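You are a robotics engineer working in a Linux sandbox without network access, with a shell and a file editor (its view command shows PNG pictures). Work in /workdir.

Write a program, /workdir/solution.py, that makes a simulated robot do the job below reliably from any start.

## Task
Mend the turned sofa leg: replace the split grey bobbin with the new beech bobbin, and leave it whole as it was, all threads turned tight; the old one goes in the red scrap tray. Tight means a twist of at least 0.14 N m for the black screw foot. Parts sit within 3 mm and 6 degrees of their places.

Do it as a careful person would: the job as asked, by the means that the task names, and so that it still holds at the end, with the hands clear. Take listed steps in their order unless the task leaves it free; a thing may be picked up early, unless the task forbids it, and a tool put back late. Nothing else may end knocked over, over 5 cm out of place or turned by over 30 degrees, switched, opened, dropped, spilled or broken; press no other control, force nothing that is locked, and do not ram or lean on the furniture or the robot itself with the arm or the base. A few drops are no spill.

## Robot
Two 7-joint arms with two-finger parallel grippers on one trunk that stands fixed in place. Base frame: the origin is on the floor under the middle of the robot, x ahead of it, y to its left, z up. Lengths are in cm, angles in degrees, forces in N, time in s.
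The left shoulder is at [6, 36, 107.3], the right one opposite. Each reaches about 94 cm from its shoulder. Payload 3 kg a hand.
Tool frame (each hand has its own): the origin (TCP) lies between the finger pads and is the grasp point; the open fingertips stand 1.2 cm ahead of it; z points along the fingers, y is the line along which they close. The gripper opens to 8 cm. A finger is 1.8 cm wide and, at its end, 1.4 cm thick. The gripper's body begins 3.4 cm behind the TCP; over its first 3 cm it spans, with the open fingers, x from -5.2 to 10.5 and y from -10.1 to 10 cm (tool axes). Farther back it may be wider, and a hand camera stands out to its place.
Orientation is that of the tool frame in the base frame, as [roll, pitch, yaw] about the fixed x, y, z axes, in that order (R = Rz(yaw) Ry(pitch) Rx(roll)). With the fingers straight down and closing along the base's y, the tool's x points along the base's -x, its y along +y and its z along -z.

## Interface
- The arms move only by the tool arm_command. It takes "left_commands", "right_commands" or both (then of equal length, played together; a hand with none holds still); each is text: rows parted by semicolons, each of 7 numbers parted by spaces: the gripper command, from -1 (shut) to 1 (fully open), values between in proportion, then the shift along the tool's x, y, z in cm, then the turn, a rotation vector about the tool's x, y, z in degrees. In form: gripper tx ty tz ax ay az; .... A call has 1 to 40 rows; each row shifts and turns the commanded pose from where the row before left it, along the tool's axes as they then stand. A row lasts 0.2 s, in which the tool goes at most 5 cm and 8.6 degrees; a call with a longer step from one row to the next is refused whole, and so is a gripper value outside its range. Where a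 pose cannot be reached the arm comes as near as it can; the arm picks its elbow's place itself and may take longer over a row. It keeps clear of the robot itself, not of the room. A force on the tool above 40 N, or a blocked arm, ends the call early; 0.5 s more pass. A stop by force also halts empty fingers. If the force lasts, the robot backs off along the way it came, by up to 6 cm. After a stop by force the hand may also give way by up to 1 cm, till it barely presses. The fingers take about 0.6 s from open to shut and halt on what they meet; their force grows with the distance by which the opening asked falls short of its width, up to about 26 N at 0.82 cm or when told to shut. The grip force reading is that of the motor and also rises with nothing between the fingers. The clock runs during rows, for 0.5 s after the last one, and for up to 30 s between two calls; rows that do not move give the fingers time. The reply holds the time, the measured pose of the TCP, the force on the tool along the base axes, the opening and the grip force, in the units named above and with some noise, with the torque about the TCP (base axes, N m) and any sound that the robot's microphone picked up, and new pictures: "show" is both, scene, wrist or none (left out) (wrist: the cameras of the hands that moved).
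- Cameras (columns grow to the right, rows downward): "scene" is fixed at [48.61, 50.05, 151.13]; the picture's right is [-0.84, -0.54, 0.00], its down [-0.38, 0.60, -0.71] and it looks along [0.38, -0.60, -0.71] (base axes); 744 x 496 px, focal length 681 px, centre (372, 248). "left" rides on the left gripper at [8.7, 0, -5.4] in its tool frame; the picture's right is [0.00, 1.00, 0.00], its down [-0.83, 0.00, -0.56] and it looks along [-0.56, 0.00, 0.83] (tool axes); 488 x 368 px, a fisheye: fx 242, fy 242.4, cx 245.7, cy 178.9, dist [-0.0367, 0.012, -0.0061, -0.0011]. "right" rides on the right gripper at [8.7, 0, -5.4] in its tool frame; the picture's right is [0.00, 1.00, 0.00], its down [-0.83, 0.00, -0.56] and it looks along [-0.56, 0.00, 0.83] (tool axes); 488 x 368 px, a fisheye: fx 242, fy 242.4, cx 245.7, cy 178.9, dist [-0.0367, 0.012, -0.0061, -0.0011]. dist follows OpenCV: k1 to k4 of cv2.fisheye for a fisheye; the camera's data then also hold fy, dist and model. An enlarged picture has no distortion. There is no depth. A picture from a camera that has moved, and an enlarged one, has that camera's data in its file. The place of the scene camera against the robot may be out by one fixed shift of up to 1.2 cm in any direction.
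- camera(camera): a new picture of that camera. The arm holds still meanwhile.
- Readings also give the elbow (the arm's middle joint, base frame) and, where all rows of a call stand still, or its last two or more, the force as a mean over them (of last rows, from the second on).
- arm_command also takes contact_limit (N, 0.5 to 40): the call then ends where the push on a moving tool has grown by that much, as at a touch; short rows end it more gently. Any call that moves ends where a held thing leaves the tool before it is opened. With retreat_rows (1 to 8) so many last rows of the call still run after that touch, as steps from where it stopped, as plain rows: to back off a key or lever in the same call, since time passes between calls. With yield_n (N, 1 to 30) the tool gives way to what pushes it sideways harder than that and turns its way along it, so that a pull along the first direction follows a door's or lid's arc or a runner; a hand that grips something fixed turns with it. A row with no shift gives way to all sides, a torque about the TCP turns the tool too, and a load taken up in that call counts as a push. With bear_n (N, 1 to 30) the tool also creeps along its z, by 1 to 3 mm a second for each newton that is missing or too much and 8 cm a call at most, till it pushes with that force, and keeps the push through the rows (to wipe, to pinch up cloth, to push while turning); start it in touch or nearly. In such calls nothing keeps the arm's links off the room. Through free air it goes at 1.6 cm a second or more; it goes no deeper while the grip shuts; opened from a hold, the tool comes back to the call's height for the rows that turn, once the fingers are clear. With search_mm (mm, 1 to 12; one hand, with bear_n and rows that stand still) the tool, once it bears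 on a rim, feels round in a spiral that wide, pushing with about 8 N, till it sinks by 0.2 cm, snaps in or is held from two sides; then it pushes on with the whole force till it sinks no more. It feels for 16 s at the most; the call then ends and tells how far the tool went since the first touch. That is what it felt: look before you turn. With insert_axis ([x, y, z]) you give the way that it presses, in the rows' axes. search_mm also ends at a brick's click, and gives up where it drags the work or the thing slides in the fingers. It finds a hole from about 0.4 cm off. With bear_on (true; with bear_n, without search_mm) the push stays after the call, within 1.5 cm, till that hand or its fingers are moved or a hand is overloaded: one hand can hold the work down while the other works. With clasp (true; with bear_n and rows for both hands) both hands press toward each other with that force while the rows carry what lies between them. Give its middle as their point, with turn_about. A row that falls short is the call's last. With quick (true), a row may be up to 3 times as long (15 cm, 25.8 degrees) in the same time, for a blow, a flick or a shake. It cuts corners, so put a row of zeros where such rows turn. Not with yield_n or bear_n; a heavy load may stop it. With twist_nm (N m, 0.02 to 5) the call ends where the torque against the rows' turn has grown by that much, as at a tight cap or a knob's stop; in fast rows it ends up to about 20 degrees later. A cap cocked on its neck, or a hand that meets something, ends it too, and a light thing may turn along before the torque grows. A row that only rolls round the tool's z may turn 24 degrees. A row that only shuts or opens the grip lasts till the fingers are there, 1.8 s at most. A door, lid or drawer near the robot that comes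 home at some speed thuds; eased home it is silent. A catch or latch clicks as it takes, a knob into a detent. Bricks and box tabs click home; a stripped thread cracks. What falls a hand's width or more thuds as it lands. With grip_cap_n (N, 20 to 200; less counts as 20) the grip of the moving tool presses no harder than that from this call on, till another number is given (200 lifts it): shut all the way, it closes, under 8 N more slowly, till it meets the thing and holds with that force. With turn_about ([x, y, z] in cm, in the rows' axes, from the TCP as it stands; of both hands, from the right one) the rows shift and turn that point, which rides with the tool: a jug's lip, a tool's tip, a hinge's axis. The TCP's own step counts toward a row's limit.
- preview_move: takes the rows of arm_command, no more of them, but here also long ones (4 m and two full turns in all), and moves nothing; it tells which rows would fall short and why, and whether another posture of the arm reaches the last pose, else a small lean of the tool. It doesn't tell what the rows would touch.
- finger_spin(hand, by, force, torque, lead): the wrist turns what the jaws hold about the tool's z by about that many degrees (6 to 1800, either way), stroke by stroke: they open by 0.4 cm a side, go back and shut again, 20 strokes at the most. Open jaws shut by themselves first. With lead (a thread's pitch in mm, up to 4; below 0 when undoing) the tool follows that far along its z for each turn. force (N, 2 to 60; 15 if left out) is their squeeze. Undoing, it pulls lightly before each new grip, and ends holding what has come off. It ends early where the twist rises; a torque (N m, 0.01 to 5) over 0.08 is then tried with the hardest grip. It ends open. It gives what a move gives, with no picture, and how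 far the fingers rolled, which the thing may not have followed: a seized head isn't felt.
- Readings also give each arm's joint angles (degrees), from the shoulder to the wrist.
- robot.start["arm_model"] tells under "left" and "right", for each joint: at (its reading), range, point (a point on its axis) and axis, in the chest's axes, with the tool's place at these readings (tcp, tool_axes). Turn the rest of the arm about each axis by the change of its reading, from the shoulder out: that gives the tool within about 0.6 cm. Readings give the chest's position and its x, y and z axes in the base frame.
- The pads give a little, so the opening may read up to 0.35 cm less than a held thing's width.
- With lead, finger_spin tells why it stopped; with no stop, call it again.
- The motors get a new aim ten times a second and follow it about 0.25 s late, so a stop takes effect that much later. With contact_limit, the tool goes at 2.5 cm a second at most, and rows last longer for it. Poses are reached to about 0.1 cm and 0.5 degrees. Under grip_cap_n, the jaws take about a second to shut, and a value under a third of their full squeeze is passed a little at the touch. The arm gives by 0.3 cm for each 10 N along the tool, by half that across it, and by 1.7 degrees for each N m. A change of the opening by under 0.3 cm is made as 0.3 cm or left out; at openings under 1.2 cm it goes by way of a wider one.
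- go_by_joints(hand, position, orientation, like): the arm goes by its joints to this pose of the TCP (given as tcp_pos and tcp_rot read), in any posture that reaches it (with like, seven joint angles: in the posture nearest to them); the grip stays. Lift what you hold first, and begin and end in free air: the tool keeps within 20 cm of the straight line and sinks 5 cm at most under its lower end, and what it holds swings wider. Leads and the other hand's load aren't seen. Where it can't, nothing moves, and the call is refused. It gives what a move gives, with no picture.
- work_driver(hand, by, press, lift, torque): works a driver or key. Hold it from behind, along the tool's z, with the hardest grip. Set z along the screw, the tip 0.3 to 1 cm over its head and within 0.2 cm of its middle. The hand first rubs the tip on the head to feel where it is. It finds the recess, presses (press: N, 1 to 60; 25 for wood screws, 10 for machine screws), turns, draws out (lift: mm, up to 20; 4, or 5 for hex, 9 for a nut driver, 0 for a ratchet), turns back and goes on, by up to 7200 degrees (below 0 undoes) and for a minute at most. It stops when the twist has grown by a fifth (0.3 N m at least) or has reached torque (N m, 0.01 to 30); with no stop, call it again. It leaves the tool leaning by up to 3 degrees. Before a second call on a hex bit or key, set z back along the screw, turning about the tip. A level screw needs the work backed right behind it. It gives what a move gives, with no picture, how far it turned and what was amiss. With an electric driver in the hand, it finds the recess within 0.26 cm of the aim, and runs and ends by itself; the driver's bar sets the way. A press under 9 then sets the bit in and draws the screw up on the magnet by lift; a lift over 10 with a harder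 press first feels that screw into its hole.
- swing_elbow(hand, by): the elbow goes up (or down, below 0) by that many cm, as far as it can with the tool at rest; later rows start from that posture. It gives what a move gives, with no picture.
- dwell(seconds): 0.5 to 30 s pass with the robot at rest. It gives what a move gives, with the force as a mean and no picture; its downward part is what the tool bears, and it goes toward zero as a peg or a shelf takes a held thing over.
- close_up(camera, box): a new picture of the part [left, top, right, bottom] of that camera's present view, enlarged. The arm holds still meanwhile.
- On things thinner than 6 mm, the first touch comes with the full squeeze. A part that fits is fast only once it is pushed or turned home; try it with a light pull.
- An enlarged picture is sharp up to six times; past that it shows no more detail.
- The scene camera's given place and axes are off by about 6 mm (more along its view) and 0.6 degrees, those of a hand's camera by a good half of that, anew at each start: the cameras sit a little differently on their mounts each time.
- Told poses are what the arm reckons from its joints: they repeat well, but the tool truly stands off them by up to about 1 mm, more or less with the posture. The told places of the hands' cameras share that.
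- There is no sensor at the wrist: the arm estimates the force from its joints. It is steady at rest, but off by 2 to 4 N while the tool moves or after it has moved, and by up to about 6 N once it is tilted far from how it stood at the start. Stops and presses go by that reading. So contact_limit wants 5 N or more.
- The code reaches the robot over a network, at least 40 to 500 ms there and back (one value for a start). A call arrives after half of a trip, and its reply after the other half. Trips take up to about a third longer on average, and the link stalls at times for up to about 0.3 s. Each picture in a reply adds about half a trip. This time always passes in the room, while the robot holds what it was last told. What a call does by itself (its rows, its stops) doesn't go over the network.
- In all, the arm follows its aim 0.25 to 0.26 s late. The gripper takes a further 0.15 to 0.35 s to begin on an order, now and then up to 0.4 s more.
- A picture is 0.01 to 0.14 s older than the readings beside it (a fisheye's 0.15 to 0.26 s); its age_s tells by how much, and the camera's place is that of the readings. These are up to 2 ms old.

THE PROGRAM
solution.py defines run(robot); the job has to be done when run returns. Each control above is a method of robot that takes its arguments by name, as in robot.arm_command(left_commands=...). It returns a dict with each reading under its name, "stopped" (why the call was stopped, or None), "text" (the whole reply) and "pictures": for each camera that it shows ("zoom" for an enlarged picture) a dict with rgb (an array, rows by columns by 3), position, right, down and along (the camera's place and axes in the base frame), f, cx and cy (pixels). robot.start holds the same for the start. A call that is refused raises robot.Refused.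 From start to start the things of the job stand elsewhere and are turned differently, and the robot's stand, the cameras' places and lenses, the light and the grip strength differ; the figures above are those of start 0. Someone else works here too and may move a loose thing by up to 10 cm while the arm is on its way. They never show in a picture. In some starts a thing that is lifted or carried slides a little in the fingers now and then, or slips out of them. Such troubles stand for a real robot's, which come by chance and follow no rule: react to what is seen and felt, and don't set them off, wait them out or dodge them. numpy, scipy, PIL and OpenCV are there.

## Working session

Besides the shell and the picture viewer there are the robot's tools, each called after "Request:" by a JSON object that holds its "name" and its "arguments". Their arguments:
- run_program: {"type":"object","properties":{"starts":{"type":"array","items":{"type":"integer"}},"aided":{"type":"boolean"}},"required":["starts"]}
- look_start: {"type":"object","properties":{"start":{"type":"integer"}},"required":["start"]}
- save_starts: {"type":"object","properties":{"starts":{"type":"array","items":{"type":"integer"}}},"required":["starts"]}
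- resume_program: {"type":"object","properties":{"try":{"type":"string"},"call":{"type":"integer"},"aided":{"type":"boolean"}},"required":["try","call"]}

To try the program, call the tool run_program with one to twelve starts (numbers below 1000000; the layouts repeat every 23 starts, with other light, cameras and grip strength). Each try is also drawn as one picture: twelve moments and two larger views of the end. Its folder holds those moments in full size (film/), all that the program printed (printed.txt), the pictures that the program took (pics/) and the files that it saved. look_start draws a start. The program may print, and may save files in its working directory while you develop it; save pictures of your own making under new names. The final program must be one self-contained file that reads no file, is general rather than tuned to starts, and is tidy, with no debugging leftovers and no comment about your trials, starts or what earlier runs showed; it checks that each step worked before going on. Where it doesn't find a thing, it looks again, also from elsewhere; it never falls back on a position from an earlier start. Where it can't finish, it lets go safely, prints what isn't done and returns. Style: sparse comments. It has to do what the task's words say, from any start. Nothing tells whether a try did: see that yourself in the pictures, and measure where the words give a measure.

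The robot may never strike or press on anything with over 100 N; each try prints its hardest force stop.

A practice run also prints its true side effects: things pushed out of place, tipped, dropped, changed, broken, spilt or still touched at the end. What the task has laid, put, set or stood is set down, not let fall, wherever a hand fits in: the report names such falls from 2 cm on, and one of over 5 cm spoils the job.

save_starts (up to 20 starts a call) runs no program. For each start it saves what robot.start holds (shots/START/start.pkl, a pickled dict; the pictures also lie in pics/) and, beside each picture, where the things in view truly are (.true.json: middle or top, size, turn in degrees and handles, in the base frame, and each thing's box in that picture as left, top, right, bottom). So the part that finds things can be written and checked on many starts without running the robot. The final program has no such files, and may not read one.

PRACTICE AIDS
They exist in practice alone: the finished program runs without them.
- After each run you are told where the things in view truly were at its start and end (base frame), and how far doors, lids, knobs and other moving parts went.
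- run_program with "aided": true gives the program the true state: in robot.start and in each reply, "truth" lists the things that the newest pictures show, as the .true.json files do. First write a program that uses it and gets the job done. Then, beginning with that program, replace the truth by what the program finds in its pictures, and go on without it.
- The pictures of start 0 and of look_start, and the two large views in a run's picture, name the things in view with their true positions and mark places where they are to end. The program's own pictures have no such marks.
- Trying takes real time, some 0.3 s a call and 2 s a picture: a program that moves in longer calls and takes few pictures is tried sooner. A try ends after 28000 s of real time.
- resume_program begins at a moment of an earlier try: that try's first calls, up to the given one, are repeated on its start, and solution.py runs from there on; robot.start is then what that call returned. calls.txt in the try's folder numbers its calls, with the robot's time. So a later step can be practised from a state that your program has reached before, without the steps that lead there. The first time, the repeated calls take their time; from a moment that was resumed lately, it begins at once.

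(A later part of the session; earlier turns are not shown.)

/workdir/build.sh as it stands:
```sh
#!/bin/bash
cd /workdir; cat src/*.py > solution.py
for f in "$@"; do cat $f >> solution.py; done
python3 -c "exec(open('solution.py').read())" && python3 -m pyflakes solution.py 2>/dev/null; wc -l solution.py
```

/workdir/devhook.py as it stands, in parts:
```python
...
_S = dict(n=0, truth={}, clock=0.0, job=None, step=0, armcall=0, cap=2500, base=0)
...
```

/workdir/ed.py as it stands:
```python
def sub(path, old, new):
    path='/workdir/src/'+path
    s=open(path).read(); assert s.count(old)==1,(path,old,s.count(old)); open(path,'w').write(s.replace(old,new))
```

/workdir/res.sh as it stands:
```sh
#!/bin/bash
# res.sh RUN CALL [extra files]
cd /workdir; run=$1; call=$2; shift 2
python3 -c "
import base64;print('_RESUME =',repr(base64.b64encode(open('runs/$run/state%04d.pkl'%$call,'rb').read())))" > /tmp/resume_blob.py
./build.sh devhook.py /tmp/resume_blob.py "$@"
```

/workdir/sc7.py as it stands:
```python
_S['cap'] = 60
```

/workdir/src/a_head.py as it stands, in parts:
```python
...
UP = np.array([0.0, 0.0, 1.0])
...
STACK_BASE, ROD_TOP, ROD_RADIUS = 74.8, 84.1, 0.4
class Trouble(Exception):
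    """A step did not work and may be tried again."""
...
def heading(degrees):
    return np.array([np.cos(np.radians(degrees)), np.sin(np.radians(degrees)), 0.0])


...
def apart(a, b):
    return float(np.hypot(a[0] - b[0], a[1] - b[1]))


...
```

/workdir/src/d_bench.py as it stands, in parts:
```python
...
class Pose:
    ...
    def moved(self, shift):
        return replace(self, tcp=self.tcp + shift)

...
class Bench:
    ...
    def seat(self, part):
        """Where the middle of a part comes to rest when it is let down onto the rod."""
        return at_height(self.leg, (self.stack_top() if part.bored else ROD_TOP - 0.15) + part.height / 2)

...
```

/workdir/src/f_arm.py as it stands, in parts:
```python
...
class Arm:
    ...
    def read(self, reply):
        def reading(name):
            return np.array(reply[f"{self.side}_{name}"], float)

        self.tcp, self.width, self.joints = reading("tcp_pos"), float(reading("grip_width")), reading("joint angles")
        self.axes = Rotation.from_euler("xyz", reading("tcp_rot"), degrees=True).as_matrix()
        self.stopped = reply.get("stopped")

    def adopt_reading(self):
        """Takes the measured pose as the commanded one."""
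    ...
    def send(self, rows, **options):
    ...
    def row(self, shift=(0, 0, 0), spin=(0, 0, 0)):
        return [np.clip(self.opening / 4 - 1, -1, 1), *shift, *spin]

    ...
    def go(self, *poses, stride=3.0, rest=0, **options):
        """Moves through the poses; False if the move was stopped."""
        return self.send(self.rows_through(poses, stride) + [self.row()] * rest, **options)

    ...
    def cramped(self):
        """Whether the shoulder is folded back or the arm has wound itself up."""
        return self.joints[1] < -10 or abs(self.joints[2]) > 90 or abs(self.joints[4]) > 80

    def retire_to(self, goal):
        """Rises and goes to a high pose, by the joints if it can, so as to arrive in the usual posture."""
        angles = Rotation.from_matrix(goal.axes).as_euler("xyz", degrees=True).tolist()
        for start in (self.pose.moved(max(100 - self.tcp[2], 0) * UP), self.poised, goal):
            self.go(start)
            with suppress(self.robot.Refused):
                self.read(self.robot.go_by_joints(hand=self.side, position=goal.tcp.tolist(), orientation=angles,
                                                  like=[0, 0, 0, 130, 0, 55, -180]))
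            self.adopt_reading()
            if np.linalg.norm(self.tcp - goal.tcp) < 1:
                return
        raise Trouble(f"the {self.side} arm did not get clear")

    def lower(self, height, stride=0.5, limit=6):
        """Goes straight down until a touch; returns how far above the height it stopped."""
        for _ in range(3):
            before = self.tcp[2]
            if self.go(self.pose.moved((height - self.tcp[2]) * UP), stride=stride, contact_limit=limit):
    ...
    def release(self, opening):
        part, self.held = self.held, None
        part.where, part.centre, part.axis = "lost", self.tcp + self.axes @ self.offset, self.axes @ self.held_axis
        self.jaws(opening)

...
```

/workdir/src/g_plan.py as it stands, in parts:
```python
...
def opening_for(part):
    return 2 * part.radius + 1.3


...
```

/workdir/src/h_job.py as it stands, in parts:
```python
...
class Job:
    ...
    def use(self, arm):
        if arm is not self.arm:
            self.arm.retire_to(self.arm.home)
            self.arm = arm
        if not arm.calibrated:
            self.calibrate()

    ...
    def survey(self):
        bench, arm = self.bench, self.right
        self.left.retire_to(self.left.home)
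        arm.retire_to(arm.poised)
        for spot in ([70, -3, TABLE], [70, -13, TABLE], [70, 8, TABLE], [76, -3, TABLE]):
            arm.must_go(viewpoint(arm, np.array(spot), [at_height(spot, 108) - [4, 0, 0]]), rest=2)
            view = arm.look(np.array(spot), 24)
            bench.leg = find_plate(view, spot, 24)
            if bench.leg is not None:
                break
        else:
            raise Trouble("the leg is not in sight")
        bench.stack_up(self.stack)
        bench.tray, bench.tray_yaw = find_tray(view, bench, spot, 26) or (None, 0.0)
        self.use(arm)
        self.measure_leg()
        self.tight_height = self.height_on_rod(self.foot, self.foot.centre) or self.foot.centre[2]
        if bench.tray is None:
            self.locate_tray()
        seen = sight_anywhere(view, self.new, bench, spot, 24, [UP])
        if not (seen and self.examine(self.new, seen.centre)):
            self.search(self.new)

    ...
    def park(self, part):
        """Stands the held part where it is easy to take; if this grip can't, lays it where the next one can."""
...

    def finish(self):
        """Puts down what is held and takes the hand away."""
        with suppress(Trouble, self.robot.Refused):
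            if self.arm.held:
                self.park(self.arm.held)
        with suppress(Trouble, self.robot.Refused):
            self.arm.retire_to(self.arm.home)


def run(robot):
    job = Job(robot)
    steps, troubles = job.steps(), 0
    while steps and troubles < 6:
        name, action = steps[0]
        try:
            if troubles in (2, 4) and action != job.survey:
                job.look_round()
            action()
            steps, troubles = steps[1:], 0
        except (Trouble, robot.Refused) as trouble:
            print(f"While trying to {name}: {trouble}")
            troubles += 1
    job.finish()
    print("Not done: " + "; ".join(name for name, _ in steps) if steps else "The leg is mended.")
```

```bash
cd /workdir && cat > sc8.py <<'E'
def _scen(self):
    arm=self.arm
    def tryit(name,goal,**k):
        angles = Rotation.from_matrix(goal.axes).as_euler("xyz", degrees=True).tolist()
        try:
            arm.read(self.robot.go_by_joints(hand=arm.side, position=goal.tcp.tolist(), orientation=angles, **k)); arm.adopt_reading(); print(name,'ok',arm.tcp,arm.joints.round()); return True
        except self.robot.Refused as e: print(name,'refused',e)
    L=[0, 0, 0, 130, 0, 55, -180]
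    for k in range(4):
        arm.go(arm.pose.moved(max(100-arm.tcp[2],0)*UP)); print('rise',arm.stopped,arm.tcp,arm.joints.round()); arm.adopt_reading()
        if tryit('poised like',arm.poised,like=L): break
        arm.send([arm.row(spin=8*heading(90-arm.joints[6]))]*2); arm.adopt_reading(); print('unbend',arm.stopped,arm.tcp,arm.joints.round(),arm.pose.tilt)
    tryit('poised like',arm.poised,like=L)
Job.steps=lambda self:[('x',lambda:_scen(self))]
Job.finish=lambda self:None
E
./res.sh 033_start222 153 sc8.py
```

```text
1525 solution.py
```

Request:
{"name": "resume_program", "arguments": {"try": "033_start222", "call": 153, "aided": false}}

```text
start 222: the program ran to its end; ended at 322 s after 13 calls; force stops 0; side effects: leg collar is still touched; picture: runs/037_start222/film.png
truly, at the start (base frame, cm): new beech bobbin middle [78.8, 19.5, 74.2], turned 18.0 degrees; dark leg collar middle [76.5, 1.5, 77.8], turned -90.0 degrees; grey leg baluster middle [76.5, 1.5, 79.6], turned -90.0 degrees; white leg bead middle [76.5, 1.5, 81.5], turned -90.0 degrees; brass leg ferrule middle [76.5, 1.5, 82.6], turned -90.0 degrees; black screw foot middle [76.5, 1.5, 84.1], turned -90.0 degrees; split grey bobbin middle [76.5, 1.5, 76.0], turned -90.0 degrees; scrap tray top [75.4, -12.8, 73.4], turned -97.0 degrees; green velvet swatch middle [64.0, 28.8, 74.4], turned -90.0 degrees; teal corduroy swatch middle [62.0, 36.4, 74.4], turned -90.0 degrees; red scrap tray middle [75.4, -12.8, 74.4], turned -97.0 degrees
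truly, at the end (base frame, cm): new beech bobbin middle [76.5, 1.5, 76.0], turned -50.0 degrees; dark leg collar middle [75.7, 1.1, 99.5], turned -88.0 degrees; grey leg baluster middle [67.9, 17.1, 74.3], turned -77.0 degrees; white leg bead middle [65.0, -5.4, 73.6], turned -90.0 degrees; brass leg ferrule middle [68.0, 9.5, 73.5], turned -88.0 degrees; black screw foot middle [66.4, 2.1, 73.9], turned 68.0 degrees; split grey bobbin middle [75.6, -13.0, 74.6], turned -80.0 degrees; red scrap tray middle [75.4, -12.8, 74.4], turned -97.0 degrees; sofa leg leaflet middle [99.2, 1.5, 86.3], turned -90.0 degrees; red canvas swatch middle [78.0, 28.8, 74.4], turned -90.0 degrees; brass post cap middle [60.0, 42.8, 73.6], turned -90.0 degrees; teal corduroy swatch middle [62.0, 36.4, 74.4], turned -90.0 degrees; brass post cap middle [60.0, 47.6, 73.6], turned -90.0 degrees; green velvet swatch middle [64.0, 28.8, 74.4], turned -90.0 degrees; ribbed card rest middle [72.0, 32.6, 73.6], turned -90.0 degrees; pink linen swatch middle [63.3, 54.0, 74.4], turned -90.0 degrees
rise None [74.75  0.6  88.66] [-146.  -64.  161.   45. -153.  -32.  -14.]
poised like refused it found no way there; nothing moved
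unbend None [74.79  0.66 88.66] [-146.  -52.  164.   70. -133.  -13.  -39.] 48.760146407312455
rise None [ 74.72   0.6  100.08] [-135.  -50.  142.   64. -125.  -29.  -36.]
poised like refused it found no way there; nothing moved
unbend None [ 74.86   0.55 100.  ] [-138.  -37.  159.   84. -136.    2.  -37.] 58.63725265765804
rise None [ 74.79   0.73 100.06] [-140.  -39.  164.   77. -165.   -4.  -13.]
poised like refused it found no way there; nothing moved
unbend None [ 74.74   0.84 100.08] [-138.  -34.  164.   93. -164.   22.  -13.] 54.350147548733844
rise None [ 74.74   0.86 100.09] [-138.  -34.  164.   93. -164.   22.  -13.]
poised like refused it found no way there; nothing moved
unbend None [ 74.76   0.85 100.08] [-131.  -35.  159.  102. -163.   46.  -10.] -12.921029431148495
poised like refused it found no way there; nothing moved
The leg is mended.
clock 321.8
```

```bash
cd /workdir && cat > sc8.py <<'E'
def _scen(self):
    arm=self.arm
    def tryit(name,goal,**k):
        angles = Rotation.from_matrix(goal.axes).as_euler("xyz", degrees=True).tolist()
        try:
            arm.read(self.robot.go_by_joints(hand=arm.side, position=goal.tcp.tolist(), orientation=angles, **k)); arm.adopt_reading(); print(name,'ok',arm.tcp,arm.joints.round()); return True
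        except self.robot.Refused as e: print(name,'refused',e)
    L=[0, 0, 0, 130, 0, 55, -180]
    arm.go(replace(arm.pose,tilt=55)); arm.adopt_reading(); print('tilt',arm.stopped,arm.tcp,arm.joints.round())
    arm.go(arm.pose.moved(max(100-arm.tcp[2],0)*UP)); print('rise',arm.stopped,arm.tcp,arm.joints.round()); arm.adopt_reading()
    arm.go(replace(arm.poised,tilt=55)); arm.adopt_reading(); print('poised',arm.stopped,arm.tcp,arm.joints.round())
    tryit('poised like',arm.poised,like=L) or tryit('home like',arm.home,like=L)
Job.steps=lambda self:[('x',lambda:_scen(self))]
Job.finish=lambda self:None
E
./res.sh 033_start222 153 sc8.py
```

```text
1524 solution.py
```

Request:
{"name": "resume_program", "arguments": {"try": "033_start222", "call": 153, "aided": false}}

```text
start 222: the program ran to its end; ended at 321 s after 5 calls; force stops 0; side effects: leg collar is still touched; picture: runs/038_start222/film.png
truly, at the start (base frame, cm): new beech bobbin middle [78.8, 19.5, 74.2], turned 18.0 degrees; dark leg collar middle [76.5, 1.5, 77.8], turned -90.0 degrees; grey leg baluster middle [76.5, 1.5, 79.6], turned -90.0 degrees; white leg bead middle [76.5, 1.5, 81.5], turned -90.0 degrees; brass leg ferrule middle [76.5, 1.5, 82.6], turned -90.0 degrees; black screw foot middle [76.5, 1.5, 84.1], turned -90.0 degrees; split grey bobbin middle [76.5, 1.5, 76.0], turned -90.0 degrees; scrap tray top [75.4, -12.8, 73.4], turned -97.0 degrees; green velvet swatch middle [64.0, 28.8, 74.4], turned -90.0 degrees; teal corduroy swatch middle [62.0, 36.4, 74.4], turned -90.0 degrees; red scrap tray middle [75.4, -12.8, 74.4], turned -97.0 degrees
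truly, at the end (base frame, cm): new beech bobbin middle [76.5, 1.5, 76.0], turned -50.0 degrees; dark leg collar middle [66.4, -21.9, 99.0], turned -105.0 degrees; grey leg baluster middle [67.9, 17.1, 74.3], turned -77.0 degrees; white leg bead middle [65.0, -5.4, 73.6], turned -90.0 degrees; brass leg ferrule middle [68.0, 9.5, 73.5], turned -88.0 degrees; black screw foot middle [66.4, 2.1, 73.9], turned 68.0 degrees; split grey bobbin middle [75.6, -13.0, 74.6], turned -80.0 degrees; scrap tray top [75.4, -12.8, 73.4], turned -97.0 degrees; red scrap tray middle [75.4, -12.8, 74.4], turned -97.0 degrees; brass post cap middle [60.0, 42.8, 73.6], turned -90.0 degrees; teal corduroy swatch middle [62.0, 36.4, 74.4], turned -90.0 degrees; brass post cap middle [60.0, 47.6, 73.6], turned -90.0 degrees; green velvet swatch middle [64.0, 28.8, 74.4], turned -90.0 degrees; pink linen swatch middle [63.3, 54.0, 74.4], turned -90.0 degrees; sofa leg leaflet middle [99.2, 1.5, 86.3], turned -90.0 degrees
tilt None [74.94  0.72 86.83] [-126.  -63.  134.   90.  -46.  -32. -105.]
rise None [75.02  0.72 99.92] [-135.  -45.  143.   82.  -92.  -22.  -72.]
poised None [ 66.01 -22.   100.12] [-119.  -24.  123.  138.  -30.  -32. -141.]
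poised like refused it found no way there; nothing moved
home like refused it found no way there; nothing moved
The leg is mended.
clock 320.8
```

```bash
cd /workdir && cat > e1.py <<'E'
from ed import sub
sub('f_arm.py','''        return self.joints[1] < -10 or''','''        return self.joints[1] < 2 or''')
sub('f_arm.py','''            if np.linalg.norm(self.tcp - goal.tcp) < 1:
                return
        raise Trouble(f"the {self.side} arm did not get clear")
''','''            if np.linalg.norm(self.tcp - goal.tcp) < 1:
                return

    def go_home(self):
        self.retire_to(self.home)
        if np.linalg.norm(self.tcp - self.home.tcp) > 10:
            raise Trouble(f"the {self.side} arm did not get clear")
''')
sub('h_job.py','''            self.arm.retire_to(self.arm.home)
            self.arm = arm
''','''            self.arm.go_home()
            self.arm = arm
''')
sub('h_job.py','''        self.left.retire_to(self.left.home)
        arm.retire_to(arm.poised)
''','''        self.left.go_home()
        arm.retire_to(arm.poised)
''')
sub('h_job.py','''        with suppress(Trouble, self.robot.Refused):
            if self.arm.held:
                self.park(self.arm.held)
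        with suppress(Trouble, self.robot.Refused):
            self.arm.retire_to(self.arm.home)
''','''        with suppress(Trouble, self.robot.Refused):
            self.free_hand()
            if self.arm.held:
                self.park(self.arm.held)
        with suppress(Trouble, self.robot.Refused):
            self.arm.go_home()
''')
sub('h_job.py','''    def finish(self):
''','''    def free_hand(self):
        """Lets go of a part that a stopped move has left on the rod."""
        arm, part = self.arm, self.arm.held
        if part:
            centre = arm.tcp + arm.axes @ arm.offset
            if apart(centre, self.bench.leg) < 0.8 and centre[2] - part.height / 2 < ROD_TOP - 0.1:
                arm.lower(arm.tcp[2] - max(centre[2] - self.bench.seat(part)[2] - 0.6, 0))
                arm.release(opening_for(part))

    def finish(self):
''')
sub('h_job.py','''        try:
            if troubles in (2, 4)''','''        try:
            job.free_hand()
            if troubles in (2, 4)''')
E
python3 e1.py && ./res.sh 033_start220 105 sc7.py
```

```text
1526 solution.py
```

Request:
{"name": "resume_program", "arguments": {"try": "033_start220", "call": 105, "aided": true}}

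```text
start 220: the program ran to its end; ended at 283 s after 31 calls; force stops 0; side effects: leg bobbin is still touched; picture: runs/039_start220/film.png
truly, at the start (base frame, cm): new beech bobbin middle [59.1, 0.6, 74.2], turned -14.0 degrees; dark leg collar middle [76.5, 1.5, 77.8], turned -90.0 degrees; grey leg baluster middle [76.5, 1.5, 79.6], turned -90.0 degrees; white leg bead middle [76.5, 1.5, 81.5], turned -90.0 degrees; brass leg ferrule middle [76.5, 1.5, 82.6], turned -90.0 degrees; black screw foot middle [76.5, 1.5, 84.1], turned -90.0 degrees; split grey bobbin middle [76.5, 1.5, 76.0], turned -90.0 degrees; scrap tray top [73.6, -12.3, 73.4], turned -90.0 degrees; green velvet swatch middle [64.0, 28.8, 74.4], turned -90.0 degrees; red scrap tray middle [73.6, -12.3, 74.4], turned -90.0 degrees; teal corduroy swatch middle [62.0, 36.4, 74.4], turned -90.0 degrees; ribbed card rest middle [72.0, 32.6, 73.6], turned -90.0 degrees; brass post cap middle [60.0, 42.8, 73.6], turned -90.0 degrees; red canvas swatch middle [78.0, 28.8, 74.4], turned -90.0 degrees
truly, at the end (base frame, cm): new beech bobbin middle [76.5, 1.5, 76.1], turned -8.0 degrees; dark leg collar middle [70.9, 18.6, 73.5], turned -107.0 degrees; grey leg baluster middle [62.0, -12.8, 74.3], turned -125.0 degrees; white leg bead middle [65.0, 12.6, 73.6], turned -103.0 degrees; brass leg ferrule middle [75.4, 12.6, 73.5], turned -125.0 degrees; black screw foot middle [66.4, 4.9, 73.9], turned 71.0 degrees; split grey bobbin middle [73.6, -12.5, 74.6], turned -158.0 degrees; scrap tray top [73.6, -12.3, 73.4], turned -90.0 degrees; red scrap tray middle [73.6, -12.3, 74.4], turned -90.0 degrees; sofa leg leaflet middle [99.2, 1.5, 86.3], turned -90.0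 degrees; red canvas swatch middle [78.0, 28.8, 74.4], turned -90.0 degrees; green velvet swatch middle [64.0, 28.8, 74.4], turned -90.0 degrees; ribbed card rest middle [72.0, 32.6, 73.6], turned -90.0 degrees; blue twill swatch middle [78.2, 36.4, 74.4], turned -90.0 degrees; teal corduroy swatch middle [62.0, 36.4, 74.4], turned -90.0 degrees; brass post cap middle [60.0, 42.8, 73.6], turned -90.0 degrees
CAPPED
clock 283.1
```

```bash
cd /workdir && head -24 runs/039_start220/dev.txt | cut -c1-150
```

```text
 220.4 STATE 105 split bobbin leg tray
 220.4 lift_off split bobbin right call 0
 224.1 grasp split bobbin [76.43  1.51 76.9 ] az28 t40 r0  right call 1
 235.3    -> None w 4.66 [76.39  1.54 87.69]
 235.3 STATE 110 split bobbin hand tray
 235.3 scrap split bobbin right call 5
 238.4   view 1 scrap/locate_tray/look_down/look call 7
 238.4     find_tray (array([ 73.65, -12.19,   0.  ]), np.float64(-0.7858079817589778))
 238.4 set_down split bobbin [ 73.64 -12.17  75.65] az-47 t35 r0   right call 7
 245.3    call 9 arm_command stopped:  (right hand): the force on the tool changed by as much as  [73.61, -12.21, 76.02]
 247.7    call 11 arm_command stopped:  (right hand): the force on the tool changed by as much as  [73.63, -12.18, 75.96]
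 250.3    -> None w 5.33 [ 73.65 -12.23  79.84]
 253.4   view 2 scrap/locate_tray/look_down/look call 15
 253.4     find_tray (array([ 73.69, -12.23,   0.  ]), np.float64(-0.8186589332446915))
 256.3   view 3 scrap/examine/look_down/look call 17
 256.3     sight_closely split bobbin [ 73.69 -12.37  74.73] ax[-0.   -0.01  1.  ] share 0.93 mis 0.39 err [0.09 0.13 0.13] tilt 0 2.7s
 256.3 STATE 121 new bobbin table leg
 256.3 pick_up new bobbin right call 17
 262.9   view 4 pick_up/look call 20
 262.9     sight_near new bobbin [59.09  0.64 74.32] ax[ 0.   -0.01  1.  ] share 0.89 mis 0.12 err [-0.01  0.04  0.12] tilt 0 0.9s
 264.8 grasp new bobbin [58.99  0.6  74.7 ] az23 t40 r0  right call 21
 270.8    -> None w 4.66 [58.96  0.54 78.85]
 270.8 STATE 130 new bobbin hand leg
 270.8 thread new bobbin right call 25
```

```bash
cd /workdir && cat > sc9.py <<'E'
_S['cap'] = 70
_take=Arm.take; _once=[]
def _take2(self,part,grip,ready=True):
    _take(self,part,grip,ready)
    if not _once:
        _once.append(1)
        self.go(grip.moved(6*UP))
        self.robot.arm_command(right_commands='0.7 0 0 0 0 0 0;0.7 0 0 0 0 0 0;0.7 0 0 0 0 0 0')
        self.robot.arm_command(right_commands='-1 0 0 0 0 0 0')
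Arm.take=_take2
E
./res.sh 033_start220 105 sc9.py
```

```text
1535 solution.py
```

Request:
{"name": "resume_program", "arguments": {"try": "033_start220", "call": 105, "aided": true}}

```text
start 220: the program ran to its end; ended at 291 s after 36 calls; force stops 1, the hardest at 51 N; side effects: leg bobbin is still touched; picture: runs/040_start220/film.png
truly, at the start (base frame, cm): new beech bobbin middle [59.1, 0.6, 74.2], turned -14.0 degrees; dark leg collar middle [76.5, 1.5, 77.8], turned -90.0 degrees; grey leg baluster middle [76.5, 1.5, 79.6], turned -90.0 degrees; white leg bead middle [76.5, 1.5, 81.5], turned -90.0 degrees; brass leg ferrule middle [76.5, 1.5, 82.6], turned -90.0 degrees; black screw foot middle [76.5, 1.5, 84.1], turned -90.0 degrees; split grey bobbin middle [76.5, 1.5, 76.0], turned -90.0 degrees; scrap tray top [73.6, -12.3, 73.4], turned -90.0 degrees; green velvet swatch middle [64.0, 28.8, 74.4], turned -90.0 degrees; red scrap tray middle [73.6, -12.3, 74.4], turned -90.0 degrees; teal corduroy swatch middle [62.0, 36.4, 74.4], turned -90.0 degrees; ribbed card rest middle [72.0, 32.6, 73.6], turned -90.0 degrees; brass post cap middle [60.0, 42.8, 73.6], turned -90.0 degrees; red canvas swatch middle [78.0, 28.8, 74.4], turned -90.0 degrees
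truly, at the end (base frame, cm): new beech bobbin middle [76.6, 1.5, 85.8], turned -9.0 degrees; dark leg collar middle [70.9, 18.6, 73.5], turned -107.0 degrees; grey leg baluster middle [62.0, -12.8, 74.3], turned -125.0 degrees; white leg bead middle [65.0, 12.6, 73.6], turned -103.0 degrees; brass leg ferrule middle [75.4, 12.6, 73.5], turned -125.0 degrees; black screw foot middle [66.4, 4.9, 73.9], turned 71.0 degrees; split grey bobbin middle [73.6, -12.0, 74.6], turned -163.0 degrees; scrap tray top [73.6, -12.3, 73.4], turned -90.0 degrees; red scrap tray middle [73.6, -12.3, 74.4], turned -90.0 degrees; sofa leg leaflet middle [99.2, 1.5, 86.3], turned -90.0 degrees; red canvas swatch middle [78.0, 28.8, 74.4], turned -90.0 degrees; green velvet swatch middle [64.0, 28.8, 74.4], turned -90.0 degrees; ribbed card rest middle [72.0, 32.6, 73.6], turned -90.0 degrees; blue twill swatch middle [78.2, 36.4, 74.4], turned -90.0 degrees; brass post cap middle [60.0, 42.8, 73.6], turned -90.0 degrees; teal corduroy swatch middle [62.0, 36.4, 74.4], turned -90.0 degrees
While trying to put the split bobbin into the tray: the split bobbin slipped out of the fingers
CAPPED
clock 290.9
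```

```bash
cd /workdir && head -24 runs/040_start220/dev.txt | cut -c1-150
```

```text
 220.4 STATE 105 split bobbin leg tray
 220.4 lift_off split bobbin right call 0
 224.1 grasp split bobbin [76.43  1.51 76.9 ] az28 t40 r0  right call 1
 238.1    call 8 arm_command stopped:  (right hand): the force on the tool passed its limit at 51 [76.47, 1.48, 82.89]
 239.7 TROUBLE in grasp the split bobbin slipped out of the fingers
 239.7 TROUBLE in lift_off the split bobbin slipped out of the fingers
 239.7 STATE 114 split bobbin lost tray
 239.7 search split bobbin right call 9
 242.4   view 1 search/height_on_rod call 11
 242.4     sight_on_axis split bobbin [76.48  1.43 76.35] ax[0. 0. 1.] share 0.68 mis 0.40 err [-0.02 -0.07  0.35] tilt 0 0.0s
 242.4 STATE 115 split bobbin leg tray
 242.4 lift_off split bobbin right call 11
 245.1 grasp split bobbin [76.43  1.51 76.9 ] az28 t40 r0  right call 12
 252.2    -> None w 4.77 [76.39  1.58 87.7 ]
 252.2 STATE 120 split bobbin hand tray
 252.2 scrap split bobbin right call 15
 255.3   view 2 scrap/locate_tray/look_down/look call 17
 255.3     find_tray (array([ 73.68, -12.17,   0.  ]), np.float64(-0.7889849545523481))
 255.3 set_down split bobbin [ 73.66 -12.15  75.65] az-47 t35 r0   right call 17
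 264.2    -> None w 5.48 [ 73.65 -12.13  79.83]
 267.3   view 3 scrap/locate_tray/look_down/look call 23
 267.3     find_tray (array([ 73.65, -12.2 ,   0.  ]), np.float64(89.24953429638336))
 270.2   view 4 scrap/examine/look_down/look call 25
 270.2     sight_closely split bobbin [ 73.64 -11.86  74.73] ax[-0.   -0.01  1.  ] share 0.92 mis 0.37 err [0.04 0.14 0.13] tilt 0 2.4s
```

```bash
cd /workdir && ./build.sh devhook.py
```

```text
1524 solution.py
```

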